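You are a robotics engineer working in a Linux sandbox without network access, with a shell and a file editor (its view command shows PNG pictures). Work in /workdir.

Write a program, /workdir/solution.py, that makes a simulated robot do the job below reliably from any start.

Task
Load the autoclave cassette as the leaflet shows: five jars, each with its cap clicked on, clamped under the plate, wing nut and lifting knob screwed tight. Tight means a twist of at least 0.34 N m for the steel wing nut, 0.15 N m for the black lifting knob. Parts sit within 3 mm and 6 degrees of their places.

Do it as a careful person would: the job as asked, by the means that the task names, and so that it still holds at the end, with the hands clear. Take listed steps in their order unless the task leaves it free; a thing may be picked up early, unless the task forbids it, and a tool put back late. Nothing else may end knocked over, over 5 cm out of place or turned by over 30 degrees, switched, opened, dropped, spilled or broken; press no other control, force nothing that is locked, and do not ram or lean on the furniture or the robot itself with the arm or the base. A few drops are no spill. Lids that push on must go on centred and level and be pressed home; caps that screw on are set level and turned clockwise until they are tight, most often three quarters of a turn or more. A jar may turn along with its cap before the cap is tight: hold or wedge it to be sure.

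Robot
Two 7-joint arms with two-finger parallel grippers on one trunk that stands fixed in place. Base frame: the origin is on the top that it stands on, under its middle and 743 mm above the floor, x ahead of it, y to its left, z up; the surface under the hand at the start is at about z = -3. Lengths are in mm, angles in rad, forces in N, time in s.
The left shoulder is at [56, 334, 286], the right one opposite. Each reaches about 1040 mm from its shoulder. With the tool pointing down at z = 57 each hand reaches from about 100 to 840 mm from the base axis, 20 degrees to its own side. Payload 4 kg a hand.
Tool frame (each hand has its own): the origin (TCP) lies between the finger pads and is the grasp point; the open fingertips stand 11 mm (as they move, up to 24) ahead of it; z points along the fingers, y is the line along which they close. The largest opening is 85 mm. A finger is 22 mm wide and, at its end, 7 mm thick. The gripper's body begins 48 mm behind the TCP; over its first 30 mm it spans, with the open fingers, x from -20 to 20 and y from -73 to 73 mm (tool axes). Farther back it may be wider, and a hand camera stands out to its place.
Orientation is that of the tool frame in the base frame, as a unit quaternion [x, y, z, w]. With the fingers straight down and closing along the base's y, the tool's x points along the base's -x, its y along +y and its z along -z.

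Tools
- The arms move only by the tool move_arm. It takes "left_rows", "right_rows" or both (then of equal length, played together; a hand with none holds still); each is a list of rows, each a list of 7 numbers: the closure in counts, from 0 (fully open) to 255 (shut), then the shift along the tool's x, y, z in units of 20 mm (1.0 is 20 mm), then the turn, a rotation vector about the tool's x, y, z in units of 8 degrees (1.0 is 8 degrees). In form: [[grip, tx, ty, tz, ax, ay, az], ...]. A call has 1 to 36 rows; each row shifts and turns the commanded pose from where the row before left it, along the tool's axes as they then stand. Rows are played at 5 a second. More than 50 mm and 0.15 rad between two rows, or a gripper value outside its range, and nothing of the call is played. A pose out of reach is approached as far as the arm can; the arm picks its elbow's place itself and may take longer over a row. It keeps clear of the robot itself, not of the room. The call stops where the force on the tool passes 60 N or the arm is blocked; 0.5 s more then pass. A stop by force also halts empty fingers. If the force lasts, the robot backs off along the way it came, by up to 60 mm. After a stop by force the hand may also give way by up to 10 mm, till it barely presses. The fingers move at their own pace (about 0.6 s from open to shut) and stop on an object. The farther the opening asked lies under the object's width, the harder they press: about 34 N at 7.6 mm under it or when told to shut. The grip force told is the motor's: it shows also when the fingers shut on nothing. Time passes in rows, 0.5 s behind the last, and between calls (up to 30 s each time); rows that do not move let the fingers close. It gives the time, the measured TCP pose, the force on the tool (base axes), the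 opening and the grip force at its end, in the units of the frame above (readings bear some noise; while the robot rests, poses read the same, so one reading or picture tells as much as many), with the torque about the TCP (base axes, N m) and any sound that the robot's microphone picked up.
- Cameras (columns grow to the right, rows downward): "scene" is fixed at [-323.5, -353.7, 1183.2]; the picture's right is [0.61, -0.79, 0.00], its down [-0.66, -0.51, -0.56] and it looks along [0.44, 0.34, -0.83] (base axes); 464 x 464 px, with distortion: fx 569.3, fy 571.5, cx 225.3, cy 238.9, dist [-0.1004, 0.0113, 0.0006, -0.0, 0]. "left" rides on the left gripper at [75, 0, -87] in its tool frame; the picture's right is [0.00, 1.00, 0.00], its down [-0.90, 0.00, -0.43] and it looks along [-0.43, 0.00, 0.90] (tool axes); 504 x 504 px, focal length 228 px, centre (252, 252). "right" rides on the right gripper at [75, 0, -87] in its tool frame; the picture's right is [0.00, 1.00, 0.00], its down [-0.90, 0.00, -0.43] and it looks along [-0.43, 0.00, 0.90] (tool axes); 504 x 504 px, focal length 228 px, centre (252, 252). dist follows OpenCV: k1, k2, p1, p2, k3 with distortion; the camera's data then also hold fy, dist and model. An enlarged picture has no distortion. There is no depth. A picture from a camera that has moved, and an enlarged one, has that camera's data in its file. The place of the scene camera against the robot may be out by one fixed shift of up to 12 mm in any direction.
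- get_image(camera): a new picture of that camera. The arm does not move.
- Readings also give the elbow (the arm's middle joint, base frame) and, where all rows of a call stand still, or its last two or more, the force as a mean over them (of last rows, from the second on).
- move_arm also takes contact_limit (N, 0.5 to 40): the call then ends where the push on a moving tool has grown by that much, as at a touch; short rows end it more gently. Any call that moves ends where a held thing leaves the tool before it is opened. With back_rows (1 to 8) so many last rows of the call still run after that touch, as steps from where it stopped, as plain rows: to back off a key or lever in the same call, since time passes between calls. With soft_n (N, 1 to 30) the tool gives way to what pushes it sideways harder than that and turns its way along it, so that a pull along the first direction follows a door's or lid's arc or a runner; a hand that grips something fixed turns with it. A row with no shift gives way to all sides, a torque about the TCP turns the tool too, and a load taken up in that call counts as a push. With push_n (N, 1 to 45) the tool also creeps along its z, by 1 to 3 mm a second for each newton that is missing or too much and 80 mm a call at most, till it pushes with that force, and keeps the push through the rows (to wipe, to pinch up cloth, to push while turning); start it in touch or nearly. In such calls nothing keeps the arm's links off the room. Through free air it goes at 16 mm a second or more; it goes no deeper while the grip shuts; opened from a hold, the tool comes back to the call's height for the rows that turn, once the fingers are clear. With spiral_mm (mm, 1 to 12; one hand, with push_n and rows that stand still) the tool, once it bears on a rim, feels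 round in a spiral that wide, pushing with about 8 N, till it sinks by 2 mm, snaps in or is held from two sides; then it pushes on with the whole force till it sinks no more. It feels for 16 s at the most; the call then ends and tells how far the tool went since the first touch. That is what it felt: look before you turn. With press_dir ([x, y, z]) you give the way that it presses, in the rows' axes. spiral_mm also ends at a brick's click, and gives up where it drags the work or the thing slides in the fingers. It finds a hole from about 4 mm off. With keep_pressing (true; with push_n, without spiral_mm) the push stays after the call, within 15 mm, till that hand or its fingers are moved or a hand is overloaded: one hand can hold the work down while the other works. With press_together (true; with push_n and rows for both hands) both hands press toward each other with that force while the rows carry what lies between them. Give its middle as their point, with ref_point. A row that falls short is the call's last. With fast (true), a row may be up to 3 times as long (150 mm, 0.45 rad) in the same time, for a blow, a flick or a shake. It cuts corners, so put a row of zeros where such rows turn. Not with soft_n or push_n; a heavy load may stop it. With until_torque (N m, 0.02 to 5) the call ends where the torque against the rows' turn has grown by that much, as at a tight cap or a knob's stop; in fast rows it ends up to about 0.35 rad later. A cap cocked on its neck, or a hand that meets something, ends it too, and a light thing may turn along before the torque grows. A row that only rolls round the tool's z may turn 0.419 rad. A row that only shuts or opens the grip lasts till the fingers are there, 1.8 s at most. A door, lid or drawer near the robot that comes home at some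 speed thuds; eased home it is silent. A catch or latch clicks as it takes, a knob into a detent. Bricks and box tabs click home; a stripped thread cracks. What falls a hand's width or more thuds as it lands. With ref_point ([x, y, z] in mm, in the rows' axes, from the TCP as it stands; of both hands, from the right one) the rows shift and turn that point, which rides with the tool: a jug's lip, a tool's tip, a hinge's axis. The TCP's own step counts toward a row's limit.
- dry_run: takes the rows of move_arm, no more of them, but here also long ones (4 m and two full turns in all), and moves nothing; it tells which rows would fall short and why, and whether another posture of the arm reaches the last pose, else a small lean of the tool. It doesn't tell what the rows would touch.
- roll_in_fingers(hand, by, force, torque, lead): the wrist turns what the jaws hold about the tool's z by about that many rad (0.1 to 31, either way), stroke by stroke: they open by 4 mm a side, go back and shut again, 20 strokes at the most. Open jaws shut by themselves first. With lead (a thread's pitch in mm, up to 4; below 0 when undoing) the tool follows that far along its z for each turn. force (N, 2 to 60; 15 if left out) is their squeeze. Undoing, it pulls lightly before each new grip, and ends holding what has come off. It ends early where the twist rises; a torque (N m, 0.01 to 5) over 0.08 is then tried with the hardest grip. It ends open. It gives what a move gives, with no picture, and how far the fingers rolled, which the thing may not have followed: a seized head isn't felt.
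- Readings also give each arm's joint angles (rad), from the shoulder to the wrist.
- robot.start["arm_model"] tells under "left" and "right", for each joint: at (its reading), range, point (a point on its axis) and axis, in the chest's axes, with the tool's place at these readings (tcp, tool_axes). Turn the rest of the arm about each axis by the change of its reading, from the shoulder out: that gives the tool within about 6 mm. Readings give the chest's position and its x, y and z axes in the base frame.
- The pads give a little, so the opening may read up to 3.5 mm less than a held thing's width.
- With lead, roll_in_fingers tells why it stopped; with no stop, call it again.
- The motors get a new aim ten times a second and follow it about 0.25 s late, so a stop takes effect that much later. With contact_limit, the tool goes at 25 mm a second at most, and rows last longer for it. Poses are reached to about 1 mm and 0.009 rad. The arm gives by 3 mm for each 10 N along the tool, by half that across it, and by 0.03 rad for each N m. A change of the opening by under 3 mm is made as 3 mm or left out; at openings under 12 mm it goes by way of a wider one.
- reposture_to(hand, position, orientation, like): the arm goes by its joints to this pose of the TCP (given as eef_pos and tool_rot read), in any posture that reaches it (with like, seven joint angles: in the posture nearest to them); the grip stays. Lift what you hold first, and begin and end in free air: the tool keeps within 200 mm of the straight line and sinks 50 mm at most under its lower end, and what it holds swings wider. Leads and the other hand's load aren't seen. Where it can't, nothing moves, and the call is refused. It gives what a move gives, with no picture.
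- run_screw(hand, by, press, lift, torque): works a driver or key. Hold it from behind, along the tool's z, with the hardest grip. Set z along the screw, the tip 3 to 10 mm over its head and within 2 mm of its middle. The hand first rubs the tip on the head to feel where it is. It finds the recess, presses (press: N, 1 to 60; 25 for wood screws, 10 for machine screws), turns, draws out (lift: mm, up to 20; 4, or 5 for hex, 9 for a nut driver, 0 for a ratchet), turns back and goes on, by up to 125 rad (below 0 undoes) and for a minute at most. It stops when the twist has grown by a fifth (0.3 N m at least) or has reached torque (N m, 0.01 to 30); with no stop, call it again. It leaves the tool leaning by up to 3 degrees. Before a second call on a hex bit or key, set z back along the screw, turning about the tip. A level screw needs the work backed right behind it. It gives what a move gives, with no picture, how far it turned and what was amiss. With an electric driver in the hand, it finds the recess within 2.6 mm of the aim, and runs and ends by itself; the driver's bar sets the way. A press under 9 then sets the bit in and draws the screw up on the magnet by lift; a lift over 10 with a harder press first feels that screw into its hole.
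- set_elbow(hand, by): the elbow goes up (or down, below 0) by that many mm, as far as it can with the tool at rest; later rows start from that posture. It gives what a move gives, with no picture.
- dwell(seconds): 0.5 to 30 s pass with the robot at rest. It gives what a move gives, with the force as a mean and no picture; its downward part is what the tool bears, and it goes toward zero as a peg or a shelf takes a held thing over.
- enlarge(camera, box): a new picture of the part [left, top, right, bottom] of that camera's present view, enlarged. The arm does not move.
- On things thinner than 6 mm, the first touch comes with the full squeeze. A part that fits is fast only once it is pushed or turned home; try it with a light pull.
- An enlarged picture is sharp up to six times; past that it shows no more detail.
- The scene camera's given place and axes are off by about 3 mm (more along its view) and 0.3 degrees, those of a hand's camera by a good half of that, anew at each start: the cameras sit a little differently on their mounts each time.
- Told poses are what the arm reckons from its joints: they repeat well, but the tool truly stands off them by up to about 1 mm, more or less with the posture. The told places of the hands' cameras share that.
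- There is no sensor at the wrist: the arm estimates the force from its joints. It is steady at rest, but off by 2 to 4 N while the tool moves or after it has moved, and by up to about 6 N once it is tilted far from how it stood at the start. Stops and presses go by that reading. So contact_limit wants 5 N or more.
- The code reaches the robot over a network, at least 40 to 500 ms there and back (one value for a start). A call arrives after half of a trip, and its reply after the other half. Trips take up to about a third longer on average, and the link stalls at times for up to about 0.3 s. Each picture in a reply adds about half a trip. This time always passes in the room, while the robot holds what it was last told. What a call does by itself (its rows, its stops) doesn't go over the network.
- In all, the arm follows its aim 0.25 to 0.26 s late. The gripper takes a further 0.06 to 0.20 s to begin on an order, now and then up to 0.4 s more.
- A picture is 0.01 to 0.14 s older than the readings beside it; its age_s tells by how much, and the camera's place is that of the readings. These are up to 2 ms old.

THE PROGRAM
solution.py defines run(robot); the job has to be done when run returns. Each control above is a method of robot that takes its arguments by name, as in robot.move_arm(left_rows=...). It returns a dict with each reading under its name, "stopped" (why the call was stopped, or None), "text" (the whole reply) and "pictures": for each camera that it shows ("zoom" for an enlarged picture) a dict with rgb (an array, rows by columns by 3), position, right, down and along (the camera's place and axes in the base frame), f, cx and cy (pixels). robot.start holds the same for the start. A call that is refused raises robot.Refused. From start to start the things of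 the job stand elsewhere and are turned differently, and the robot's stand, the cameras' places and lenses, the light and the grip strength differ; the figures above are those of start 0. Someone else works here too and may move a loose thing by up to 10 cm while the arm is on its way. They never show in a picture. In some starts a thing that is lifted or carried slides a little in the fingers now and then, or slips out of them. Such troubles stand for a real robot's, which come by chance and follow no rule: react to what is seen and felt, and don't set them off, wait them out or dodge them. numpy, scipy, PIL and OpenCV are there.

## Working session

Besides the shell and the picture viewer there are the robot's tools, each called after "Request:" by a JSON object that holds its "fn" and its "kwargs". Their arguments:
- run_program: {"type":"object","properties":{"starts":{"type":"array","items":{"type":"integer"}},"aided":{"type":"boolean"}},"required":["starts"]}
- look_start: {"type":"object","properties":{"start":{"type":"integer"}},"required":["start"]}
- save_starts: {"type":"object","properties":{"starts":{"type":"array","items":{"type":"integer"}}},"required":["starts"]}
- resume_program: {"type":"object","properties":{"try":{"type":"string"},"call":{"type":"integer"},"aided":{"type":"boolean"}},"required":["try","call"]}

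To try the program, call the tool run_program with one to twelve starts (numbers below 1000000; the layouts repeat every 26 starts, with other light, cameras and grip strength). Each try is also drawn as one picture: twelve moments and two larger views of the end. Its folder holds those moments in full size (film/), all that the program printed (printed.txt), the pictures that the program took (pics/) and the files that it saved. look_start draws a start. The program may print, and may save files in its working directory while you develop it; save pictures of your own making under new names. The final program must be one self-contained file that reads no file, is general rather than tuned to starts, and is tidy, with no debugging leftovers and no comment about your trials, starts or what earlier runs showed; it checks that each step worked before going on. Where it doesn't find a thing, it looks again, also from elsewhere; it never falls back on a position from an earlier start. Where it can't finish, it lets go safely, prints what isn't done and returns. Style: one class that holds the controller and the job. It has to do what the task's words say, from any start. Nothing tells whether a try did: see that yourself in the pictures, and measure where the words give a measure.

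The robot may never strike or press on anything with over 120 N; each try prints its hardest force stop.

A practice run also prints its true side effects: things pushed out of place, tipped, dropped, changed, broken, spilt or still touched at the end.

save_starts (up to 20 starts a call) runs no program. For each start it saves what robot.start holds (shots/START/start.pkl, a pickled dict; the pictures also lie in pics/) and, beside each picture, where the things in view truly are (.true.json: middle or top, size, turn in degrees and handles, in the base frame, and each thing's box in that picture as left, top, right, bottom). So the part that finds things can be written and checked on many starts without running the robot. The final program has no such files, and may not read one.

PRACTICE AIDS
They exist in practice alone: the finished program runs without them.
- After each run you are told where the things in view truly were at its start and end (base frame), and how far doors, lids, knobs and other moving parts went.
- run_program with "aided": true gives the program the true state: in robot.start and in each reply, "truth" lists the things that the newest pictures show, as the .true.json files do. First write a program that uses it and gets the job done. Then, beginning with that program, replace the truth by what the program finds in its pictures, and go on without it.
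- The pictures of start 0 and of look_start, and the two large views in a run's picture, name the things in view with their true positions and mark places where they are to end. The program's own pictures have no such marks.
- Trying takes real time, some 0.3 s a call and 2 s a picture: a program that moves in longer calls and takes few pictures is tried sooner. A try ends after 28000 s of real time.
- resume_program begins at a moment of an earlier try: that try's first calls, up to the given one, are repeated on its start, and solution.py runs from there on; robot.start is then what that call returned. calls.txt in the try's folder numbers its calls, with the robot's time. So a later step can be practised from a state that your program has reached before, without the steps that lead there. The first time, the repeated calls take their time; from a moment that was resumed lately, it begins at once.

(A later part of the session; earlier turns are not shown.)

```bash
cd /workdir && sed -n 800,1190p loader.py
```

```text
    def grasps(self, thing, hands=HANDS):
        """The clear grasps of a thing that lie in reach, best first.

        A direct grasp lets the hand fit the thing at once; a righting one lets it stand the thing up.
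        """
        part, found = PARTS[thing.kind], []
        for axes, point, width, ajar, penalty in self.grips(thing):
            x, z = axes[..., 0], axes[..., 2]
            # A leaning pad holds a flat thing with its lower corner.
            corner = np.clip(-20 * x[:, 2], -6, 6) * (part.height < 25)
            places = point - corner[:, None] * x - (fingertip(width) - part.depth[0]) * z
            tips = np.vstack([hand_spheres(w)[:24] for w in (width - 2, (width + ajar) / 2, ajar)])
            world = places[:, None] + np.einsum("nij,sj->nsi", axes, tips[:, :3])
            lack = np.maximum(0, (self.ground(world) + 1.8 + tips[:, 3] - world[..., 2]).max(-1)) / -z[:, 2]
            places, depth = places - lack[:, None] * z, part.depth[0] - lack
            back = 62 + max(0, part.height - part.band) * 0.9
            room = np.min([self.clearance(places - b * z, axes, ajar, without=thing) for b in (0, back / 2, back)], 0)
            lean = np.arccos(np.clip(-z @ thing.R[:, 2], -1, 1)) / DEG
            tilt = np.arccos(np.clip(-z[:, 2], -1, 1)) / DEG
            direct = (lean < part.lean) & (penalty == 0) & ((part.lean > 5) | (tilt < 3)) & (depth >= 0)
            lean -= TOPPLE * ((thing.kind == "nut") & (x @ thing.R[:, 2] > 0.7))
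            righting = (lean < 62) & (penalty < 70)
            cost = (np.where(direct, 0.5 * lean, np.where(righting, 25 + np.maximum(0, lean - 45), 70)) + penalty
                    + 0.12 * tilt + 1.5 * lack + 0.04 * np.maximum(0, 25 - room) ** 2)
            for p, R in self.failed_grasps:
                cost += 40 * ((np.linalg.norm(places - p, axis=-1) < 30) & ((axes * R).sum((1, 2)) > 2.6))
            for hand in hands:
                reach = self.in_reach(hand, places, axes) & self.in_reach(hand, places - back * z, axes)
                total = cost + 5 * self.parked[hand] + 30 * self.misses_at(thing, [hand])
                total += self.posture_cost(hand, places, axes)
                for i in np.flatnonzero(reach & (room > 3) & (depth >= part.depth[1])):
                    found.append(Record(hand=hand, pose=(places[i], axes[i]), hover=(places[i] - back * z[i], axes[i]),
                                        point=point, width=width, ajar=ajar, cost=total[i], direct=direct[i]))
        return sorted(found, key=lambda grasp: grasp.cost)

    def placings(self, hand, points, tilt=0.0, roll_wanted=0.0):
        """The clear tool poses that set the held part on one of the points with its axis at a tilt, best first."""
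        held, part = self.held[hand], PARTS[self.held[hand].kind]
        hinge = np.cross(UP, held.R[:, 2]) + 1e-6 * SIDEWAYS
        up = DOWNWARD @ turn(hinge / np.linalg.norm(hinge), tilt) @ held.R[:, 2]
        axes = turn(UP, np.arange(0, 360, 6 if len(points) == 1 else 15) * DEG) @ swing(up, UP) @ DOWNWARD
        lift = max(r * np.sin(tilt) + (part.height / 2 - h) * np.cos(tilt) for r, h in part.hull)
        places = (np.array(points)[:, None] + lift * UP - axes @ middle_of(held)).reshape(-1, 3)
        axes = np.tile(axes, (len(points), 1, 1))
        reach = self.in_reach(hand, places, axes) & self.in_reach(hand, places + 60 * UP, axes)
        places, axes = places[reach], axes[reach]
        room = np.min([self.clearance(places - b * axes[..., 2], axes, held.width + RELEASE) for b in (0, 30, 60)], 0)
        cost = (self.posture_cost(hand, places, axes, roll_wanted) + 0.08 * np.maximum(0, 25 - room) ** 2
                + 0.01 * np.linalg.norm(places - self.aim[hand][0], axis=-1))
        on_rod = np.linalg.norm((points[0] - self.cassette.p)[:2]) < 10
        return [(places[i], axes[i]) for i in np.argsort(cost) if on_rod or room[i] > 2]

    def free_spots(self, hand, radius):
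        """Level, empty places near the cassette where the hand can take a thing from straight above."""
        grid = np.mgrid[-150:121:30, -360:361:30, 0:1].reshape(3, -1).T
        spots = self.cassette.p + grid @ self.leaflet.R.T
        posts = self.posts(None)
        room = (np.linalg.norm(spots[:, None, :2] - posts[:, :2], axis=-1) - posts[:, 2]).min(-1)
        away = np.linalg.norm((spots - self.shoulder[hand])[:, :2], axis=-1)
        spots[:, 2] = self.ground(spots, radius + 18)
        good = ((spots[:, 2] == self.ground(spots, -radius - 18)) & (room > max(radius + 10, 50))
                & (away > 320) & (away < 580) & (self.room_distance(spots + 60 * UP) > 70))
        return spots[good][np.argsort(-np.minimum(room[good], 90), kind="stable")][:30]

    # ------------------------------------------------------------------ pictures

    def picture(self, hand, point=None, radius=None, box=None):
        """A hand camera's picture, whole or enlarged to a box or to the surroundings of a point."""
        mount, (p, R) = self.mount[hand], self.pose(hand)
        if point is not None:
            local = (point - p) @ R
            half = np.clip(mount.f * radius / max((local - mount.p) @ mount.R[:, 2], 1), 42, mount.size / 2)
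            middle = np.clip(project(mount, local), half, mount.size - half)
            box = [*(middle - half), *(middle + half)]
        if box is None:
            shot = self.call("get_image", camera=hand)["pictures"][hand]
        else:
            shot = self.call("enlarge", camera=hand, box=[float(edge) for edge in box])["pictures"]["zoom"]
        camera = corrected(camera_of(shot), self.correction[hand])
        camera.hand, camera.tool, camera.width = hand, self.pose(hand), self.state[hand + "_gripper_width"]
        camera.free, camera.whole = hand_mask(camera), box is None
        return camera

    def settle(self, guess, pictures):
        """Fits a part near a guess and scores the match.  One that nearly stands level is set exactly so."""
        thing, _ = refine(guess, pictures, [6, 6, 3, 0.2, 0.2, 0.2], 2 + PARTS[guess.kind].width / 25)
        part, axis, middle = PARTS[thing.kind], thing.R[:, 2], middle_of(thing)
        under = middle[2] - part.height / 2 - self.ground(middle[None], 3)[0]
        if abs(axis[2]) > np.cos(5 * DEG) and abs(under) < 2.5:
            level = posed(thing.kind, middle - under * UP, swing(axis, np.sign(axis[2]) * UP) @ thing.R)
            thing, _ = refine(level, pictures, [2, 2, 0.2, 1e-4, 1e-4, 0.1], 1.5)
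        hull = thing.p + np.vstack([ring_of(r, h, 16) for r, h in part.hull]) @ thing.R.T
        afloat = abs((hull[:, 2] - self.ground(hull, 0)).min()) * (self.seat_under(thing) is None)
        unusual = axis[2] < (0.7 if thing.kind in ("ring", "nut") else -0.7)
        askew = abs(axis[2]) * np.hypot(*axis[:2]) * (thing.kind != "nut" or axis[2] > 0)
        thing.score = (thing.edges + 0.5 * thing.colour - 0.03 * np.clip(afloat - 2, 0, 8)
                       - unusual * (0.2 if thing.kind == "ring" else 0.08) - 0.25 * askew)
        return thing

    def identify(self, point, kinds, pictures, reach=18.0, expected=()):
        """The part that best matches what the pictures show on the ground near a point, or None."""
        views = details(pictures, point + 20 * UP, reach + max(PARTS[kind].radius + 35 for kind in kinds))
        found = [self.settle(guess, views) for guess in expected if views]
        for kind in kinds if views else ():
            guesses = scan(attitudes(kind, point), views, reach, np.clip(PARTS[kind].width / 14, 1.5, 3.5))
            found += [self.settle(guess, views) for guess in guesses[:3] if guess.score > max(0.15, 0.7 * guesses[0].score)]
        self.debug = found
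        best = max(found, key=lambda thing: thing.score, default=None)
        if best and best.kind in ("jar", "cap", "ring") and best.score > 0.45:
            # It may lean on a board's edge, and it looks much the same the other way up.
            tips = [np.eye(3), *turn(ring_of(1, 0, 5), (7 if best.kind == "jar" else 14) * DEG)]
            for flip in (np.eye(3), DOWNWARD)[:1 + (best.kind != "ring")]:
                guesses = [posed(best.kind, middle_of(best), best.R @ tip @ flip) for tip in tips]
                found += [self.settle(guess, views) for guess in scan(guesses, views, 6, 1.2)[:3]]
            best = max(found, key=lambda thing: thing.score)
        return best if best and best.score > PARTS[best.kind].match else None

    def missing(self, margin=-1.0):
        """The kinds of which the map holds too few, counting only parts that match by a margin."""
        known = [thing.kind for thing in self.things if thing.score > PARTS[thing.kind].match + margin]
        return [kind for kind in PARTS if known.count(kind) < len(self.free_seats(kind))]

    def misses_at(self, thing, hands=HANDS):
        """How often a close look has failed to show a part where the map has this one."""
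        return sum(hand in hands and np.linalg.norm(thing.p - place) < 20 for hand, place in self.misses)

    def remember(self, thing):
        """Adds a part to the map.  Of those that overlap, or that are too many, the better matches stay."""
        if thing is None or any(np.linalg.norm(middle_of(thing) - self.seat(kind, index) - UP * part.height / 2) < 11
                                for kind, part in PARTS.items() if kind == thing.kind for index in self.filled[kind]):
            return
        thing.score -= 0.1 * self.misses_at(thing)
        kept = []
        for new in sorted(self.things + [thing], key=lambda t: -t.score):
            apart = all(np.linalg.norm((middle_of(new) - middle_of(old))[:2])
                        > 0.4 * (PARTS[new.kind].width + PARTS[old.kind].width) for old in kept)
            if apart and sum(old.kind == new.kind for old in kept) < len(self.free_seats(new.kind)):
                kept.append(new)
        self.things = kept

    def recognise(self, pictures, near, radius):
        """Adds to the map the parts that the pictures show on the table near a point, till none is missing."""
        grid = np.mgrid[-100:760:4, -700:700:4, 0:1].T[0] + (self.table + 12) * UP
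        x, y, _ = np.moveaxis((grid - self.leaflet.p) @ self.leaflet.R, -1, 0)
        on_table = (self.room_distance(grid) > 10) & (x < np.where(y > -225, -10, 160))
        on_table &= np.linalg.norm((grid - near)[..., :2], axis=-1) < radius
        busy = cv2.GaussianBlur(clutter(pictures, grid), (0, 0), 2)
        promise = (busy - median_filter(busy, 19)) * on_table
        for _ in range(60):
            taken = [(middle_of(thing), PARTS[thing.kind].width / 2 + 22) for thing in self.things
                     if thing.score > PARTS[thing.kind].match + SURE]
            taken += [(self.cassette.p, 98), (0 * UP, 65)] + [(place, 50) for place in self.shoulder.values()]
            for place, size in taken:
                promise[np.linalg.norm((grid - place)[..., :2], axis=-1) < size] = 0
            if promise.max() < 0.03 or not self.missing(SURE):
                break
            point = grid.reshape(-1, 3)[promise.argmax()]
            promise[np.linalg.norm(grid - point, axis=-1) < 26] = 0
            self.remember(self.identify(self.grounded(point), self.missing(SURE), pictures))

    def find_fixture(self, guess, pictures, reach, turns):
        """Finds something large that stands level on the table, near a guess and turned from it by some degrees."""
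        views = details(pictures, guess.p, 500)
        guesses = scan([changed(guess, R=R @ guess.R) for R in turn(UP, np.array(turns) * DEG)], views, reach, 3.5)
        return max((refine(guess, views, [6, 6, 2, 1e-4, 1e-4, 0.05], 5)[0] for guess in guesses[:3] if views),
                   key=lambda thing: thing.edges, default=changed(guess, edges=0.0))

    def as_loaded(self):
        """The cassette with the circles that can be seen from above on what has been put in."""
        if self.filled["plate"]:
            circles = [(86.2, 88.5), (3.2, ROD_TOP), (16.4, 104.7)] + [(14, 117) for _ in self.filled["ring"]]
        else:
            circles = [(92, FLOOR)]
            for index, place in enumerate(POCKETS):
                circles += [(*circle, *place) for circle in (
                    [(24.3, 85.2), (25.3, 84)] if index in self.filled["cap"] else
                    [(19.75, 74.8), (19.8, 82)] if index in self.filled["jar"] else [(10.85, FLOOR), (28, 23.8)])]
        return changed(self.cassette, kind="cassette", shape=Record(profile=[], circles=circles, lines=[], warm=-1))

    def find_cassette(self, hand):
        """Looks for the cassette from high above."""
        away = self.outward(hand, self.cassette.p)[1]
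        for offset in ((0, 0), (-140, 0), (60, 120), (60, -120)):
            place = self.cassette.p + away[:, :2] @ offset + SURVEY_HEIGHT * UP
            if self.travel(hand, self.outward(hand, place)):
                found = self.find_fixture(self.as_loaded(), [self.picture(hand)], 190, range(-35, 36, 5))
                if found.edges > 0.3:
                    self.cassette = Record(p=np.r_[found.p[:2], self.table], R=found.R)
                    return
        raise RuntimeError("the cassette is not in sight")

    def calibrate(self, hand):
        """Finds a hand camera's true place from the dots in the pockets, and the table's height by touch."""
        for _ in range(3):
            dots, views = changed(self.cassette, kind="dots"), []
            for height, roll in ((300, -80), (190, -80), (300, 80), (190, 80)):
                if self.travel(hand, self.outward(hand, dots.p + height * UP, roll * DEG)):
                    views.append(analyse(self.picture(hand, dots.p + FLOOR * UP, 105)))
            singly = [refine(scan([dots], [view], 14, 2)[0], [view], [4, 4, 9, 1e-4, 1e-4, 0.05])[0] for view in views]
            if len(views) > 2:
                dots, correction = refine(changed(singly[0], p=np.mean([one.p for one in singly], 0)), views,
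                                          [9, 9, 9, 0.002, 0.002, 0.1], 6, camera_spread=[2.5] * 3 + [0.005] * 3)
                top = dots.p + (ROD_TOP + fingertip(0)) * UP
                self.opening[hand] = 0
                if (dots.edges > 0.55 and not self.play(hand, [(top + 10 * UP, self.aim[hand][1])], 8, rest=5)
                        and self.lower(hand, top - 10 * UP, force=6.0, step=1.5)):
                    self.table = self.pose(hand)[0][2] - fingertip(0) - ROD_TOP
                    correction[:3] += (self.table - dots.p[2]) * UP @ views[0].R
                    self.correction[hand] = correction
                    self.cassette = Record(p=np.r_[dots.p[:2], self.table], R=swing(dots.R[:, 2], UP) @ dots.R)
                    self.rise(hand, 230)
                    return
            self.rise(hand, 230)
            self.opening[hand] = 85.0
            self.find_cassette(hand)
        raise RuntimeError(f"the {hand} camera could not be calibrated")

    def view(self, hand, place):
        """Brings the open hand high over a place."""
        self.opening[hand] = 85.0
        return self.travel(hand, self.outward(hand, (*place[:2], self.table + SURVEY_HEIGHT)))

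    def tour(self, hand, places, boxes=QUARTERS):
        """Whole and enlarged pictures from over each of the places."""
        return [self.picture(hand, box=box) for place in places if self.view(hand, place) for box in (None, *boxes)]

    def chart(self, pictures):
        """Maps the leaflet, the boards and the parts from pictures of the whole table."""
        whole = [picture for picture in pictures if picture.whole]
        guess = Record(kind="leaflet", p=self.cassette.p + (190, 295, 0), R=np.eye(3))
        leaflet = self.find_fixture(guess, whole, 150, range(-24, 25, 2))
        if leaflet.edges < 0.3:
            return
        guess = Record(kind="sill", p=leaflet.p - leaflet.R @ (250, 840, 0), R=leaflet.R)
        sill = self.find_fixture(guess, whole, 45, range(-7, 8))
        self.leaflet, self.sill, self.boards, self.things = leaflet, sill if sill.edges > 0.3 else guess, [], []
        for side in (1, -1):
            guess = Record(kind="board", p=self.cassette.p + 275 * side * leaflet.R[:, 1], R=leaflet.R)
            board = self.find_fixture(guess, whole, 90, range(-10, 11, 2))
            self.boards += [board] * int(board.edges > 0.3)
        # Glare may blind one camera, so what both together do not show is sought in each alone.
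        for hands in (HANDS, HANDS[:1], HANDS[1:]):
            chosen = [picture for picture in pictures if picture.hand in hands]
            if "plate" in self.missing(SURE):
                plate = self.find_fixture(changed(guess, kind="plate", p=guess.p + BOARD[2] * UP),
                                          [picture for picture in chosen if picture.whole], 220, [0])
                self.remember(self.identify(self.grounded(plate.p), ["plate"], chosen))
            if self.missing() and chosen:
                self.recognise(chosen, self.cassette.p, np.inf)

    def survey(self):
        self.find_cassette("right")
        pictures = []
        for hand, boxes in (("right", QUARTERS), ("left", QUARTERS[2:])):
            self.calibrate(hand)
            pictures += self.tour(hand, SURVEY[hand], boxes)
        self.chart(pictures)
        while self.leaflet is None or self.missing() and not self.searches:
            self.search()

    def search(self):
        """Maps the table anew from other places, with each hand also looking at the other's side."""
        self.searches += 1
        if self.searches > 6:
            raise RuntimeError("not in sight: " + ", ".join(self.missing()))
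        shift = ring_of(45, 0, 7)[3 * self.searches % 7, :2]
        pictures = self.tour("right", [(400, 110), *SURVEY["right"], (570, -20)] + shift)
        pictures += self.tour("left", [(330, -170), *SURVEY["left"]] + shift)
        self.chart(pictures)
        self.search_cassette(pictures)

    def search_cassette(self, pictures):
        """Looks for a missing part of the kind that is due on the cassette itself, seated or not."""
        kind = self.due()
        points = [self.seat(kind, index) for index in self.free_seats(kind)]
        points += [self.grounded(self.cassette.p + self.cassette.R @ offset)
                   for offset in (*ring_of(65, 0, 10), *ring_of(30, 0, 5))]
        for point in points:
            if kind in self.missing(SURE):
                self.remember(self.identify(point, [kind], pictures, 24))

    def look_around(self, point):
        """Maps anew the surroundings of a point where a part went missing."""
        hand, pictures = self.nearer_hand(point), []
        away = self.outward(hand, point)[1]
        distance = np.clip(np.linalg.norm((point - self.shoulder[hand])[:2]) - 30, 180, 540)
        for aside in (-60, 60):
            if self.view(hand, self.shoulder[hand] + away[:, :2] @ (distance, aside)):
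                pictures += [self.picture(hand), self.picture(hand, self.grounded(point), 190)]
        self.things = [thing for thing in self.things
                       if np.linalg.norm((thing.p - point)[:2]) > 120 or thing.kind == "plate"]
        self.recognise(pictures, point, 260)
        if np.linalg.norm((point - self.cassette.p)[:2]) < 200:
            self.search_cassette(pictures)

    def follow_boards(self, hand):
        """Updates the boards from a picture, as they slide easily."""
        views = [analyse(self.picture(hand))]
        for board in self.boards:
            fitted, _ = refine(board, views, [5, 5, 0.1, 1e-4, 1e-4, 0.02], 6)
            if fitted.edges > 0.4:
                board.p, board.R = fitted.p, fitted.R

    def measure_held(self, hand):
        """Finds how the held part has slid and tipped between the pads."""
        held, part, (p, R) = self.held[hand], PARTS[self.held[hand].kind], self.pose(hand)
        guess = self.in_hand(hand)
        pivot = guess.p + guess.R[:, 2] * part.band
        views = [analyse(self.picture(hand, pivot, min(part.radius, 30) + 22))]
        spread = [0.8, 0.5, 2, 0.005, 0.04, 0.1 * (held.kind == "nut") + 0.005]
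        fits = [refine(guess, views, spread, 2.0, R)[0]]
        slid = [changed(guess, p=guess.p - slide * UP) for slide in range(2, 17, 2)]
        fits += [refine(guess, views, spread, 2.0, R)[0] for guess in scan(slid, views, 1.3, 1.0, R)[:2]]
        tips = turn(np.mgrid[-2:3, -3:4, 0:1].reshape(3, -1).T @ R.T, 7 * DEG)
        tipped = [changed(guess, p=pivot + tip @ (guess.p - pivot) - slide * UP, R=tip @ guess.R)
                  for tip in tips for slide in (0, 6)]
        fits += [refine(guess, views, [2, 0.5, 3, 0.06, 0.06, 0.06], 2.0, R)[0]
                 for guess in scan(tipped, views, 4, 1.0, R)[:3]]
        best = fits[np.argmax([fit.edges - doubt for fit, doubt in zip(fits, (0, 0.04, 0.04, 0.12, 0.12, 0.12))])]
        self.debug = fits
        if best.edges > 0.22:
            held.p, held.R = (best.p - p) @ R, R.T @ best.R

    def measure_seat(self, hand, kind, index):
        """Where exactly a seat is now.  None if the cassette had to be looked for, or a cap's jar is gone."""
        load, views = self.as_loaded(), [analyse(self.picture(hand, self.cassette.p + 50 * UP, 125))]
        turned = [changed(load, R=R @ load.R) for R in turn(UP, np.arange(-30, 31, 6) * DEG)]
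        near, far = (refine(guess[0], views, [2, 2, 0.3, 1e-4, 1e-4, 0.03], 2.5)[0]
                     for guess in (scan([load], views, 4, 1.0), scan(turned, views, 50, 2.5)))
        found = far if far.edges > near.edges + 0.12 else near
        self.debug = [near, far]
        if found.edges < 0.22:
            self.find_cassette(hand)
            return None
        self.cassette = Record(p=np.r_[found.p[:2], self.table], R=found.R)
        seat = self.seat(kind, index)
        if kind != "jar":
            under = Record(kind="rod", p=self.cassette.p, R=np.eye(3))
            under = changed(under, kind="jar", p=self.seat("jar", index)) if kind == "cap" else under
            under, _ = refine(under, views, [0.8, 0.8, 0.3, 1e-4, 1e-4, 1e-4], 1.5)
            self.debug.append(under)
            if under.edges > 0.3:
                seat[:2] = under.p[:2]
        return seat

    # ------------------------------------------------------- picking and placing

    def lower(self, hand, goal, force=8.0, step=4.5):
        """Moves to a point in a straight line and stops at a touch."""
        return self.play(hand, [(goal, self.aim[hand][1])], step=step, contact_limit=force)

    def in_hand(self, hand):
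        """The held part in the base frame."""
        held, (p, R) = self.held[hand], self.pose(hand)
        return changed(held, p=p + R @ held.p, R=R @ held.R)

    def height(self, hand):
        """How high the held part's foot is over the table."""
        return self.in_hand(hand).p[2] - self.table

    def sink(self, hand, height, **options):
        """Lowers the held part's foot toward a height over the table.  Returns the height where it stopped."""
        p, R = self.aim[hand]
        drop = (p + R @ self.held[hand].p)[2] - self.table - height
        self.lower(hand, p - max(drop, 1.0) * UP, **options)
        return self.height(hand)

    def holding(self, hand):
        """Whether the part is still between the fingers."""
        held = self.held[hand]
        if held and "left the tool" in self.state["text"]:
            self.jaws(hand, self.opening[hand])
        if held and (self.state[hand + "_gripper_width"] < self.opening[hand] + 0.9
                     or self.state[hand + "_finger_force"] < 1.2):
            print(f"the {held.kind} has slipped out of the fingers")
            self.held[hand], self.lost_at = None, self.pose(hand)[0]
            self.rise(hand, 210)
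        return self.held[hand] is not None

    def caught(self, hand, lift, force=8.0):
        """Pulls lightly and tells whether the held part stays where it is."""
        stop = self.lower(hand, self.aim[hand][0] + lift * UP, force, 2.5)
        return self.holding(hand) and bool(stop) and "left the tool" not in stop

    def approach(self, thing):
        """Brings a camera over a thing, on the way to a grasp that the arm can make."""
        grasps = self.grasps(thing)
        for hand in dict.fromkeys(grasp.hand for grasp in grasps):
            tried = []
            for grasp in (grasp for grasp in grasps if grasp.hand == hand):
                p, R = grasp.hover
```

```bash
cd /workdir && sed -n 1190,1570p loader.py
```

```text
                p, R = grasp.hover
                if len(tried) == 10 or any(np.linalg.norm(rotvec(R.T @ other)) < 0.3 for other in tried):
                    continue
                tried.append(R)
                self.opening[hand] = grasp.ajar
                for offset in ((-70, 0, -25), (0, 55, -35), (0, -55, -35), (0, 0, -45)):
                    view = (p + R @ offset, R)
                    if self.in_reach(hand, *view) and self.travel(hand, view, [grasp.hover, grasp.pose]):
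                        return grasp
        return None

    def hover(self, grasp):
        self.opening[grasp.hand] = grasp.ajar
        return self.travel(grasp.hand, grasp.hover, [grasp.pose])

    def forget(self, thing):
        self.things = [other for other in self.things if other is not thing]

    def pick(self, thing):
        """Measures a part from two sides, grips it and lifts it.  Returns the hand, or None."""
        grasp, part, pictures = self.approach(thing), PARTS[thing.kind], []
        self.lost_at = middle_of(thing)
        if grasp is None:
            return None
        hand = grasp.hand
        self.follow_boards(hand)
        for _ in range(4):
            point = middle_of(thing)
            pictures = pictures[-2:] + [self.picture(hand, point, max(part.radius, part.height / 2) + 28)]
            point[2] = min(self.grounded(point)[2], thing.p[2] + BOARD[2])
            seen = self.identify(point, [thing.kind], pictures, expected=[thing])
            if seen is None:
                self.misses.append((hand, thing.p))
                self.forget(thing)
                self.rise(hand, 210)
                return None
            thing.p, thing.R = seen.p, seen.R
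            p, R = self.aim[hand]
            nearest = sorted(self.grasps(thing, [hand])[:40],
                             key=lambda g: g.cost + 12 * np.linalg.norm(rotvec(R.T @ g.pose[1])))
            grasp = next((g for g in nearest[:12] if self.hover(g)), None)
            if grasp is None:
                self.lost_at = None
                return None
            if len(pictures) > 1 and np.linalg.norm(grasp.hover[0] - p) < 12:
                break
        self.forget(thing)
        if not self.grip(grasp, thing):
            self.failed_grasps.append(grasp.pose)
            self.rise(hand, 210)
            return None
        if self.caught(hand, 10.0, 12.0):
            self.release(hand)
        elif self.holding(hand):
            self.lost_at = None
            self.play(hand, [(grasp.hover[0] + 10 * UP, grasp.pose[1])], 20)
        return hand if self.holding(hand) else None

    def grip(self, grasp, thing):
        """Goes from the hover to the grasp and shuts the jaws.  Backs off unless they close on the part."""
        hand, (goal, R) = grasp.hand, grasp.pose
        if self.lower(hand, goal):
            if np.linalg.norm(self.aim[hand][0] - goal) > 4.5:
                self.play(hand, [grasp.hover])
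                return False
            self.shift(hand, -R[:, 2] * (fingertip(grasp.width) - fingertip(grasp.ajar) + 1))
        shut = PARTS[thing.kind].shut
        width = self.jaws(hand, shut)
        if not (shut + 0.9 if shut else grasp.width - 4.5) < width < grasp.width + 14:
            self.jaws(hand, max(grasp.ajar, width + 4))
            self.play(hand, [grasp.hover])
            return False
        # Closing, the pads centre the part and turn its axis into their own plane.
        p, R = self.pose(hand)
        own, point = R.T @ thing.R, (grasp.point - p) @ R * [1, 0, 1]
        square = own[:, 2] * ([1, 0, 1] if abs(own[1, 2]) < 0.75 else [0, 1, 0])
        own = swing(own[:, 2], square / np.linalg.norm(square)) @ own
        self.held[hand] = changed(thing, p=point + own @ thing.R.T @ (thing.p - grasp.point), R=own,
                                  width=max(grasp.width, width), direct=grasp.direct and width < grasp.width + 2.5)
        return True

    def release(self, hand, back=60.0):
        """Lets the held part go and draws the hand back.  Returns the part as it was left."""
        thing = self.in_hand(hand)
        self.jaws(hand, thing.width + RELEASE)
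        self.held[hand] = None
        self.shift(hand, -back * self.aim[hand][1][:, 2], step=20)
        return thing

    def set_down(self, hand):
        """Puts the held part on a free spot: upright if the grip allows, else so that it can be righted next."""
        self.measure_held(hand)
        held, part = self.held[hand], PARTS[self.held[hand].kind]
        spots, lean = self.free_spots(hand, part.radius), np.arccos(np.clip(-held.R[2, 2], -1, 1))
        tilts = np.radians((0, TOPPLE, 90) if held.kind == "nut" else (0, 180, 90) if part.height < 15 else (0, 90, 180))
        for tilt in (tilt for tilt in tilts if abs(tilt - lean) < 64 * DEG and len(spots)):
            poses = ((p, R) for p, R in self.placings(hand, spots, tilt)[::3] if tilt != np.pi / 2 or any(
                grasp.cost < 55 for grasp in self.grasps(changed(held, p=p + R @ held.p, R=R @ held.R), [hand])[:1]))
            for p, R in islice(poses, 12):
                if self.travel(hand, (p + 30 * UP, R), [(p, R), (p - 60 * R[:, 2], R)], rest=1):
                    self.lower(hand, p - 5 * UP, force=6.0, step=2.5)
                    return self.remember(self.release(hand)) if self.holding(hand) else None
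                if not self.holding(hand):
                    return None
        raise RuntimeError(f"there is no place to put the {held.kind} down")

    def turn_over(self, hand):
        """Passes an upside-down part to the other hand, which takes it from the opposite side.

        Returns the hand that has it then.
        """
        other, part = HANDS[hand == "left"], PARTS[self.held[hand].kind]
        side = 1 if hand == "right" else -1
        giving, taking = (swing(-UP, s * SIDEWAYS) @ tool_axes(np.pi + side * np.pi / 4) for s in (side, -side))
        self.park(other)
        self.park(hand)
        if not (self.holding(hand) and self.reposture(hand, (MEETING + self.table * UP, giving), [*FACING, 2.0])):
            return hand
        self.measure_held(hand)
        thing = self.in_hand(hand)
        point = thing.p + part.band * thing.R[:, 2]
        taking = swing(taking[:, 2], -thing.R[:, 2]) @ taking
        p = point - (fingertip(part.width) - part.depth[0]) * taking[:, 2]
        grasp = Record(hand=other, pose=(p, taking), hover=(p - 70 * taking[:, 2], taking), point=point,
                       width=part.width, ajar=part.ajar, direct=True)
        self.jaws(other, part.ajar)
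        if (self.holding(hand) and self.reposture(other, (p - 170 * taking[:, 2], taking), [*FACING, 0.5])
                and not self.play(other, [grasp.hover], rest=2) and self.grip(grasp, thing)):
            self.release(hand, 70)
            hand, other = other, hand
        for arm in (other, hand):
            self.shift(arm, -50 * self.aim[arm][1][:, 2])
        for arm in (other, hand):
            self.reposture(arm, self.outward(arm, self.shoulder[arm] + PARKING[arm]), POSTURE[arm])
        return hand

    # ------------------------------------------------------------------- seating

    def deliver(self, hand, index, above):
        """Brings the held part to a height over its seat, after a look at both."""
        held = self.held[hand]
        for _ in range(3):
            expected = self.seat(held.kind, index)
            for p, R in self.placings(hand, [expected], roll_wanted=np.pi / 2 * (held.kind in SCREWS))[:36:3]:
                aside = R[:, 0] * [1, 1, 0] * max(75, PARTS[held.kind].radius + 24)
                view = p - aside + UP * (ROD_TOP + 24 - SEAT[held.kind])
                if any(self.holding(hand) and self.travel(hand, (place, R), [(p + above * UP, R), (p, R)])
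                       for place in (view, view + aside)):
                    break
            else:
                return False
            self.measure_held(hand)
            seat, axis = self.measure_seat(hand, held.kind, index), R @ held.R[:, 2]
            if not self.holding(hand) or -held.R[2, 2] < np.cos((PARTS[held.kind].lean + 7) * DEG):
                return False
            if seat is not None and np.linalg.norm(seat - expected) < 8 and axis[2] > np.cos(4 * DEG):
                R = swing(axis, UP) @ R
                hover = seat + above * UP - R @ held.p
                level = (np.r_[hover[:2], self.aim[hand][0][2]], R)
                return not self.play(hand, [level, level, (hover, R)], step=35, rest=2)
        return False

    def press(self, hand, force, **options):
        """Pushes straight down with a force, from a touch, and eases off again."""
        R = self.aim[hand][1]
        self.play(hand, [self.aim[hand]], rest=5, push_n=force, press_dir=(-UP @ R).tolist(), **options)
        self.aim[hand] = (self.pose(hand)[0] - GIVE * self.state[hand + "_wrist_force"][2] * UP, R)
        self.play(hand, [(self.pose(hand)[0], R)])

    def insert_jar(self, hand, index):
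        return self.deliver(hand, index, 26) and abs(self.sink(hand, FLOOR - 6, step=4) - FLOOR) < 4

    def insert_cap(self, hand, index):
        if not self.deliver(hand, index, 18):
            return False
        proud = self.sink(hand, SEAT["cap"] - 14, force=14.0, step=2) - SEAT["cap"]
        if not self.state["stopped"]:
            self.filled["jar"].remove(index)
            self.lost_at = self.seat("jar", index)
        if abs(proud + 2) > 6.5:
            return False
        for force in (27.0, 38.0):
            # A cap that slides between the pads is left to the fingertips.
            if self.holding(hand) and "snap" not in self.sounds and self.height(hand) > SEAT["cap"] - 3:
                self.press(hand, force)
        return True

    def insert_on_rod(self, hand, index):
        """Slips the plate, the ring or the nut over the rod and lowers it until it rests."""
        seat = SEAT[self.held[hand].kind]
        if not self.deliver(hand, index, ROD_TOP + 10 - seat):
            return False
        height = self.sink(hand, ROD_TOP - 9, force=6.0, step=2)
        if self.holding(hand) and abs(height - ROD_TOP + 1) < 4:
            self.press(hand, 8.0, spiral_mm=4.0)
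        for force in (8.0, 14.0):
            if not self.holding(hand) or self.height(hand) > ROD_TOP - 4:
                return False
            if self.sink(hand, seat - 5, force=force, step=4) < seat + 3.5:
                return True
        return False

    def insert_knob(self, hand, index):
        """Sets the knob on the rod and starts its thread."""
        if not self.deliver(hand, index, 10) or abs(self.sink(hand, ROD_TOP - 6, force=6.0, step=1.5) - ROD_TOP) > 3.5:
            return False
        self.roll(hand, self.in_hand(hand).p, np.pi, 1.5)
        return self.holding(hand) and self.caught(hand, 12.0)

    def carry(self, thing, index):
        """Takes a part to its seat and returns it as it was left there.

        Returns None if it was lost on the way, or had to be set down for a better grip.
        """
        hand = self.pick(thing)
        if hand and self.held[hand].R[2, 2] > np.cos(25 * DEG):
            hand = self.turn_over(hand)
        if hand is None:
            return None
        insert = {"jar": self.insert_jar, "cap": self.insert_cap, "knob": self.insert_knob}
        for _ in range(2):
            if not (self.holding(hand) and self.held[hand].direct):
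                break
            if insert.get(thing.kind, self.insert_on_rod)(hand, index) and self.holding(hand):
                return self.release(hand, max(60, ROD_TOP - SEAT[thing.kind] - PARTS[thing.kind].band + 25))
            if self.holding(hand) and self.height(hand) < ROD_TOP + 8:
                if self.caught(hand, 30.0):
                    self.lost_at = self.release(hand, 90).p
                else:
                    self.rise(hand, 240)
        if self.holding(hand):
            self.set_down(hand)
        return None

    # ----------------------------------------------------------------- fastening

    def stand_over(self, hand, place, width, headings):
        """Lowers an upright hand onto a place over the cassette, if it can get there."""
        above = np.r_[place[:2], self.table + 210]
        self.opening[hand] = width
        for R in sorted(tool_axes(headings), key=lambda R: abs(self.arm_terms(hand, place, R)[2] - 0.9)):
            clear = width or self.clearance(place[None], R[None], width)[0] > 3
            if clear and self.travel(hand, (above, R), [(place, R)]):
                return not self.play(hand, [(place, R)], step=4.5, contact_limit=8.0)
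        return False

    def click_cap(self, cap):
        """Presses a cap that has not clicked yet with the shut fingertips.  Tells whether it is home."""
        if "snap" in self.sounds:
            return True
        top, hand = np.r_[cap.p[:2], self.table + TOP["cap"]], self.nearer_hand(cap.p)
        over = self.stand_over(hand, top + (fingertip(0) + 12) * UP, 0, np.arange(0, 360, 30) * DEG)
        touched = over and self.lower(hand, top + (fingertip(0) - 4) * UP, step=2)
        if touched:
            self.press(hand, 45.0)
        proud = self.pose(hand)[0][2] - fingertip(0) - top[2]
        self.rise(hand, 210)
        return "snap" in self.sounds or bool(touched) and abs(proud) < 1.2

    def roll(self, hand, hub, angle, sink=0.0):
        """Turns the hand clockwise round an upright line.  Returns two readings of the twist against it."""
        p, R = self.aim[hand]
        n = int(abs(angle) / 0.4) + 1
        steps = [(turn(UP, -angle * i / n), sink * i / n) for i in range(1, n + 1)]
        self.play(hand, [(hub + spin @ (p - hub) - drop * UP, spin @ R) for spin, drop in steps],
                  angle=0.41 if np.hypot(*R[:2, 2]) < 1e-6 else 0.145)
        lag = rotvec(self.pose(hand)[1].T @ self.aim[hand][1])[2]
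        return np.array([self.state[hand + "_ft_torque"][2], lag / 0.03])

    def steady(self, hand):
        """Leans a shut hand on the plate's rim and leaves it pressing, so that the cassette cannot turn."""
        axes = tool_axes(np.arange(0, 360, 10) * DEG, -52 * DEG)
        places = self.cassette.p + ring_of(-70, 88.5, 36) - axes @ (11, 0, fingertip(0))
        room = self.clearance(places + 60 * UP, axes, 0)
        cost = self.posture_cost(hand, places, axes) + 0.01 * self.arm_terms(hand, places, axes)[0] - 0.3 * room
        self.opening[hand] = 0
        for i in sorted(np.flatnonzero(self.in_reach(hand, places, axes)), key=lambda i: cost[i]):
            if self.travel(hand, (places[i] + 25 * UP, axes[i]), [(places[i] - 8 * UP, axes[i])]):
                if self.lower(hand, places[i] - 10 * UP, step=3) and self.aim[hand][0][2] < places[i][2] + 5:
                    self.play(hand, [self.aim[hand]], rest=5, push_n=25.0, press_dir=(-UP @ axes[i]).tolist(),
                              keep_pressing=True)
                    self.parked[hand] = True
                    return

    def screw_down(self, hand, place, kind):
        """Turns a nut or knob in half turns, feeling the twist in steps that shrink.  Tells whether it came tight."""
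        screw, readings, twists, turned = SCREWS[kind], [], [0.0] * 3, 0.0
        left = self.present_roll(hand) + np.pi / 2
        while turned < screw.turns + 2.5 and abs(self.jaws(hand, 0) - PARTS[kind].width) < 4:
            if screw.push:
                self.shift(hand, -GIVE * screw.push * UP)
            while left > 1e-6:
                near = turned > screw.turns
                step = np.clip((screw.twist - max(twists[-2:])) * 75, 8, screw.step if near else 45) * DEG
                step = left if left < 1.3 * step else step
                readings.append(self.roll(hand, place, step, PITCH * step / (2 * np.pi)))
                twists.append(np.mean(readings[-1] - np.median(readings[:30], 0)))
                left, turned = left - step, turned + step / (2 * np.pi)
                if any(np.mean(twists[-n:]) > screw.twist + (0.12 if near else 0.3) / n ** 0.5 for n in screw.counts):
                    return True
            self.jaws(hand, screw.ajar)
            self.roll(hand, place, -np.pi, self.aim[hand][0][2] - place[2])
            left = np.pi
        return False

    def tighten(self, thing):
        """Screws the nut or the knob down where it sits.  Tells whether it came tight."""
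        screw, hand = SCREWS[thing.kind], self.nearer_hand(thing.p)
        helper = HANDS[hand == "left"]
        place = np.r_[thing.p[:2], self.table + screw.tips + fingertip(PARTS[thing.kind].width)]
        wings = np.arctan2(thing.R[1, 0], thing.R[0, 0]) + np.array([0, np.pi])
        if not screw.push:
            self.steady(helper)
        tight = self.stand_over(hand, place, screw.ajar, wings) and self.screw_down(hand, place, thing.kind)
        self.jaws(hand, screw.ajar)
        self.rise(hand, 280)
        if not screw.push:
            self.rise(helper, 140)
            self.park(hand)
        return tight

    # ------------------------------------------------------------------- the job

    def choose(self, kind):
        """The part of a kind that is seated already, or else the easiest to take."""
        if self.lost_at is not None:
            self.look_around(self.lost_at)
            self.lost_at = None
        while not any(thing.kind == kind for thing in self.things):
            self.search()
        return min((thing for thing in self.things if thing.kind == kind), key=lambda thing: (
            self.seat_under(thing) is None, min([grasp.cost for grasp in self.grasps(thing)[:1]] + [200])))

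    def fit(self, kind):
        """Tries to get one more part of a kind onto its seat and to fasten it there.  Tells whether it did."""
        fasten = {"cap": self.click_cap, "nut": self.tighten, "knob": self.tighten}
        thing = self.choose(kind)
        index = self.seat_under(thing)
        self.sounds.clear()
        if index is None:
            index = self.free_seats(kind)[0]
            thing = self.carry(thing, index)
        if thing:
            self.forget(thing)
            if kind not in fasten or fasten[kind](thing):
                self.filled[kind].add(index)
                return True
            self.lost_at = thing.p
        return False

    def let_go(self):
        """Puts down whatever is held and takes both hands away."""
        for hand in HANDS:
            with suppress(RuntimeError, self.robot.Refused):
                self.knocks = 0
                if self.holding(hand):
                    self.set_down(hand)
            with suppress(RuntimeError, self.robot.Refused):
                if self.holding(hand):
                    self.sink(hand, -10)
                    self.release(hand)
                if not self.parked[hand]:
                    self.jaws(hand, max(self.opening[hand], 62))
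                    self.rise(hand, 280)
                    self.park(hand)

    def load(self):
        try:
            self.survey()
            while self.due():
                if not any(self.fit(self.due()) for _ in range(16)):
                    raise RuntimeError(f"the {self.due()} could not be fitted")
            print("the cassette is loaded")
        except (RuntimeError, self.robot.Refused) as trouble:
            left = ", ".join(f"{len(self.free_seats(kind))} x {kind}" for kind in PARTS if self.free_seats(kind))
            print(f"stopped, because {trouble}; not fitted: {left}")
        self.let_go()


def run(robot):
    CassetteLoader(robot).load()
```

```bash
cd /workdir && cat tools/dev.py tools/rec.py tools/lg.sh tools/mv.sh tools/ed.py tools/show.py; ls runs/031_start67/states
```

```text
"""dev only: the loader with logging"""
from rec import *
import traceback, time
v=lambda a,n=1: ','.join('%.*f'%(n,x) for x in a)
tilt=lambda t: round(np.degrees(np.arccos(np.clip(t.R[2,2],-1,1))))
def flag(name): return os.path.exists('/workdir/'+name) and os.getcwd().split('start')[-1] in open('/workdir/'+name).read().split()
class Dev(Recorder):
    def err(s,t):
        c=[x for x in s.truth if NAMES.get(x['name'])==t.kind]
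        if not c: return ''
        c=min(c,key=lambda x:np.linalg.norm(x['centre']-middle_of(t))); return ' err %s tilt %d'%(v(middle_of(t)-c['centre']),c['tilt'])
    def say(s,*a): print('t%.0f #%d'%(s.state['t'],s.ncall),*a)
    def map(s): return ' '.join('%s%s:%.2f'%(t.kind[0],tilt(t) or '',t.score) for t in sorted(s.things,key=lambda t:t.kind))+' missing '+str(s.missing())
    def calibrate(s,h): s.tag='calib'; super().calibrate(h); s.tag='survey'; s.say('calib',h,v(s.correction[h][:3]),v(s.cassette.p))
    def chart(s,P): super().chart(P); s.say('chart',s.leaflet and '%.2f sill %.2f'%(s.leaflet.edges,getattr(s.sill,'edges',-1)),v([b.edges for b in s.boards],2),s.map())
    def search(s): s.tag='search'; s.say('SEARCH'); super().search()
    def look_around(s,p): s.tag='around'; super().look_around(p); s.say('AROUND',v(p,0),s.map())
    def find_cassette(s,h): s.tag='survey'; super().find_cassette(h); s.say('cassette',v(s.cassette.p))
    def pick(s,t):
        s.tag='pick '+t.kind; h=super().pick(t)
        if not h: s.say('NO PICK',t.kind,v(t.p,0))
        return h
    def grip(s,g,t):
        e=s.err(t); sc=max(x.score for x in s.debug) if hasattr(s.debug[0],'score') else 0; ok=super().grip(g,t)
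        s.say('grip' if ok else 'NO GRIP',t.kind,v(t.p,0),'tilt',tilt(t),'s%.2f'%sc+e,g.hand[0],'D' if g.direct else '-','cost%.0f'%getattr(g,'cost',-1),s.state[g.hand+'_gripper_width'],s.state[g.hand+'_finger_force']); return ok
    def measure_held(s,h):
        s.tag='held '+s.held[h].kind; b=changed(s.held[h]); super().measure_held(h); d=middle_of(s.held[h])-middle_of(b); a=np.degrees(np.arccos(min(1,b.R[:,2]@s.held[h].R[:,2])))
        if np.linalg.norm(d)>1.5 or a>2 or s.debug[0].edges<.35: s.say('  held',v([f.edges for f in s.debug],2),'moved',v(d),'%.0fdeg'%a+s.err(s.in_hand(h)),'mine',tilt(s.in_hand(h)))
    def measure_seat(s,h,k,i):
        s.tag='cassette '+k; b=s.seat(k,i); r=super().measure_seat(h,k,i)
        if r is None or np.linalg.norm(r-b)>1.5 or min(s.debug[0].edges,s.debug[-1].edges)<.35: s.say('  seat',v([f.edges for f in s.debug],2),r is not None and v(r-b))
        return r
    def release(s,h,back=60.):
        t=super().release(h,back); s.say('  left',t.kind,v(t.p-s.table*UP),'tilt',tilt(t),*s.sounds); return t
    def press(s,h,f,**o):
        super().press(h,f,**o)
        if o or f>40: s.say('  PRESS',f,o,v(s.pose(h)[0]-s.table*UP),s.sounds)
    def caught(s,h,lift,force=8.):
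        z=s.in_hand(h).p[2]-s.table; r=super().caught(h,lift,force)
        if lift==30 or r!=(lift==12): s.say('  caught?',lift,'%.1f'%z,r)
        return r
    def steady(s,h): super().steady(h); s.say('steady',h,s.parked[h],v(s.pose(h)[0]-s.cassette.p,0),s.state[h+'_wrist_force'])
    def turn_over(s,h): r=super().turn_over(h); s.say('TURN OVER',h,r); return r
    def roll(s,h,hub,a,sink=0.):
        r=super().roll(h,hub,a,sink); s.rolls=getattr(s,'rolls',[])+[(a,*r)]; return r
    def tighten(s,n):
        s.rolls=[]
        try: return super().tighten(n)
        finally:
            R=np.array([r for r in s.rolls if r[0]>0])
            if len(R): B=R[:,1:]-np.median(R[:30,1:],0); s.say(n.kind,'turns %.2f'%(R[:,0].sum()/2/np.pi),'sd','%.2f'%B[:30].mean(1).std(),' '.join('%d:%.2f'%(a/DEG,b) for a,b in zip(R[-8:,0],B[-8:].mean(1))),*s.sounds); np.save(n.kind+'.npy',R)
    def call(s,c,**a):
        try: return super().call(c,**a)
        except s.robot.Refused as e: s.ncall-=1; s.say('REFUSED',c,e); raise
    def carry(s,t,i):
        done=s.__dict__.setdefault('flipped',set())
        if flag('FLIP') and t.kind in('jar','cap') and t.kind not in done:
            done.add(t.kind); h=s.pick(t)
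            def flip(h): f=posed(t.kind,middle_of(s.held[h]),s.held[h].R@DOWNWARD); s.held[h].p,s.held[h].R=f.p,f.R
            if h: flip(h); s.measure_held=lambda h:None; h=s.turn_over(h); del s.measure_held; s.held[h] and flip(h)
            if h and s.holding(h): s.set_down(h)
            return None
        if flag('QUIT') and s.filled['cap']: raise RuntimeError('quit')
        return super().carry(t,i)
    def choose(s,k):
        s.save(k); t=super().choose(k)
        return min([x for x in s.things if x.kind==k],key=lambda x:x.R[2,2]+(x is not t)) if flag('FLIP') else t
def run(robot):
    L=Dev(robot); L.resume(); L.sill=L.sill or L.leaflet and Record(p=L.leaflet.p-L.leaflet.R@(250,840,0),R=L.leaflet.R); t0=time.time()
    if flag('TWIST'):
        h='right'; L.follow(h,L.route(h,L.outward(h,L.shoulder[h]+(320,-30,210))))
        L.reposture(h,L.outward(h,(353,-267,200)),[2.9,-.3,2.8,2.0,0,.8,0]); L.park(h); L.park('left'); L.reposture('left',L.aim['left'],POSTURE['left'])
    try: L.load()
    except Exception: traceback.print_exc(limit=-4)
    import resource
    print('end',L.state['t'],'real %.0f cpu %.0f mem %d'%(time.time()-t0,time.process_time(),resource.getrusage(0).ru_maxrss/1000))
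"""dev only: records pictures with their meta data and truth"""
import sys,pickle,os,inspect; sys.path.insert(0,'/workdir/tools')
from aid import *
class Recorder(CassetteLoader):
    def __init__(s,robot):
        s.ncall=0; s.known={}; s.tag=''
        if robot.start.get('t',1)>0.01:
            real=robot; robot=Record(start=pickle.load(open('/workdir/shots/0/start.pkl','rb'))); super().__init__(robot)
            s.robot=real; s.state=real.dwell(seconds=0.5); s.aim={h:s.pose(h) for h in HANDS}
        else: super().__init__(robot)
        s.truth=robot.start.get('truth',[])
    def call(s,control,**a):
        s.ncall+=1; r=super().call(control,**a)
        if r.get('truth') is not None and r.get('pictures'): s.truth=r['truth']
        if r.get('stopped') or r.get('heard') or control!='set_elbow' and any('out of reach' in k for k in r):
            h='left' if 'left_rows' in a or a.get('hand')=='left' else 'right'
            print('  t%.0f'%r.get('t',0),h[0],[f.function for f in inspect.stack()[2:5]],r.get(h+'_eef_pos'),r.get(h+'_wrist_force'),(r.get('stopped') or '')[:30 if 'changed' in (r.get('stopped') or '') else 200],r.get('heard') or '',[k for k in r if 'out of reach' in k] or '',file=open('stops.txt','a'))
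        if control in('move_arm','set_elbow') or control=='dry_run' and 'every row' not in r['text']:
            h='left' if 'left_rows' in a or a.get('hand')=='left' else 'right'; p,R=s.pose(h); t=s.arm_terms(h,p,R)
            print(s.ncall,'t%.1f'%s.state['t'],h[0],control,len(a.get(h+'_rows',[])),'/'.join(f.function for f in inspect.stack()[2:5]),*([r['text'][:160].replace('\n',' ')] if control=='dry_run' else [p,'tilt%.0f d%.0f b%.0f roll%.0f sw%.0f'%(np.degrees(np.arccos(min(1,-R[2,2]))),t[0],t[1]/DEG,t[2]/DEG,s.swivel(h)/DEG),r[h+'_elbow'],r[h+'_joint angles']]),file=open('moves.txt','a'))
        return r
    def save(s,what):
        os.makedirs('states',exist_ok=True); pickle.dump({k:v for k,v in vars(s).items() if k not in('robot','state','debug')},open(f'states/{s.ncall:04d}_{what}.pkl','wb'))
    def resume(s):
        """/workdir/resume.txt names a state file; it is used when the robot's clock is not at zero"""
        if s.robot.start.get('t',1)<0.01: return False
        vars(s).update(pickle.load(open(open('/workdir/resume.txt').read().strip(),'rb'))); s.ncall+=1; type(s).survey=lambda s:None; return True
    def picture(s,hand,point=None,radius=None,box=None):
        c=super().picture(hand,point,radius,box)
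        m={k:v for k,v in vars(c).items() if k in('p','R','f','c','hand','tool','width','whole')}
        m.update(png=cv2.imencode('.png',c.rgb[...,::-1])[1].tobytes(),truth=s.truth,point=point,radius=radius,box=box,tag=s.tag,by=[f.function for f in inspect.stack()[1:4]],corr=s.correction[hand].copy(),t=s.state['t'],
                 held=s.held[hand] and dict(vars(s.held[hand])),filled={k:set(v) for k,v in s.filled.items()},boards=[dict(vars(b)) for b in s.boards],leaflet=s.leaflet,table=s.table,cassette=s.cassette and dict(vars(s.cassette)))
        with open('shots.pkl','ab') as f: pickle.dump(m,f)
        return c
def read(run):
    out=[]
    with open(run+'/shots.pkl','rb') as f:
        while True:
            try: m=pickle.load(f)
            except EOFError: return out
            m['rgb']=cv2.imdecode(np.frombuffer(m.pop('png'),np.uint8),1)[...,::-1].copy(); out.append(Record(**m)); out[-1].free=hand_mask(out[-1])
def layout_of(robot):
    import glob
    best=min(glob.glob('/workdir/shots/*'),key=lambda d:sum(np.abs(np.array(pickle.load(open(d+'/start.pkl','rb'))[h+'_eef_pos'])-robot.start[h+'_eef_pos'])[:2].sum() for h in HANDS))
    return int(os.path.basename(best))
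#!/bin/bash
# short log: leaves out ordinary grips and releases
for r in "$@"; do echo "== $r"; grep -v -E "[0-9] grip .*tilt 0 s.* tilt 0 . D cost| left (jar|cap|plate|ring|nut) [-0-9.]+,[-0-9.]+,(1[0-3]|7[2-5]|8[3-6]|10[3-6]|12[2-6])\.[0-9] tilt [0-2]( snap)?$| cassette [-0-9]| calib " /workdir/runs/$r/log.txt | sed -E -e 's/ tilt /T/g; s/ [cj][0-9]?:(0\.[89]|1\.)[0-9]+//g' | cut -c1-${W:-230} | head -${N:-60}; done
#!/bin/bash
# moves of a run between two call numbers
awk -v a=$2 -v b=$3 '$1>=a && $1<=b' /workdir/runs/$1/moves.txt | awk '{if($4=="dry_run"&&last=="dry_run"){n++} else {if(n)print "  +" n; n=0; print}; last=$4}' | sed -E 's/ +/ /g; s/(sw[-0-9]+) \[[^]]*\]/\1/; s/play\///; s/move_arm //; s/(\.[0-9])[0-9]+/\1/g; s/hand would fall short: row [0-9, ]+//; s/feasible\///' | cut -c1-${W:-170}
"""dev only: exact replacements in loader.py"""
def sub(*pairs,path='/workdir/loader.py'):
    s=open(path).read()
    for a,b in zip(pairs[::2],pairs[1::2]):
        assert s.count(a)==1,(s.count(a),a)
        s=s.replace(a,b)
    open(path,'w').write(s)
def part(a,b,path='/workdir/loader.py'):
    s=open(path).read(); i=s.index(a); return s[i:s.index(b,i)]
import sys; sys.path.insert(0,'/workdir/tools')
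from rec import *
from montage import montage
import glob
def rundir(x): return sorted(glob.glob(f'/workdir/runs/*start{x}' if '_' not in x else f'/workdir/runs/{x}'))[-1]
if __name__=='__main__':
    S=read(rundir(sys.argv[1])); idx=[int(a) for a in sys.argv[4:]]
    if not idx: print(' '.join(f'{i}:{m.hand[0]}.{m.tag}' for i,m in enumerate(S)))
    else: montage([S[i].rgb[...,::-1].copy() for i in idx],'/workdir/out/m1.png',int(sys.argv[2]),int(sys.argv[3]),[f'{i} {S[i].tag}' for i in idx])
0086_jar.pkl
0109_jar.pkl
0132_jar.pkl
0154_jar.pkl
0177_jar.pkl
0204_cap.pkl
0228_cap.pkl
0250_cap.pkl
0272_cap.pkl
0298_cap.pkl
0341_plate.pkl
0365_ring.pkl
0392_nut.pkl
0409_nut.pkl
0515_nut.pkl
0531_nut.pkl
0754_nut.pkl
0828_nut.pkl
```

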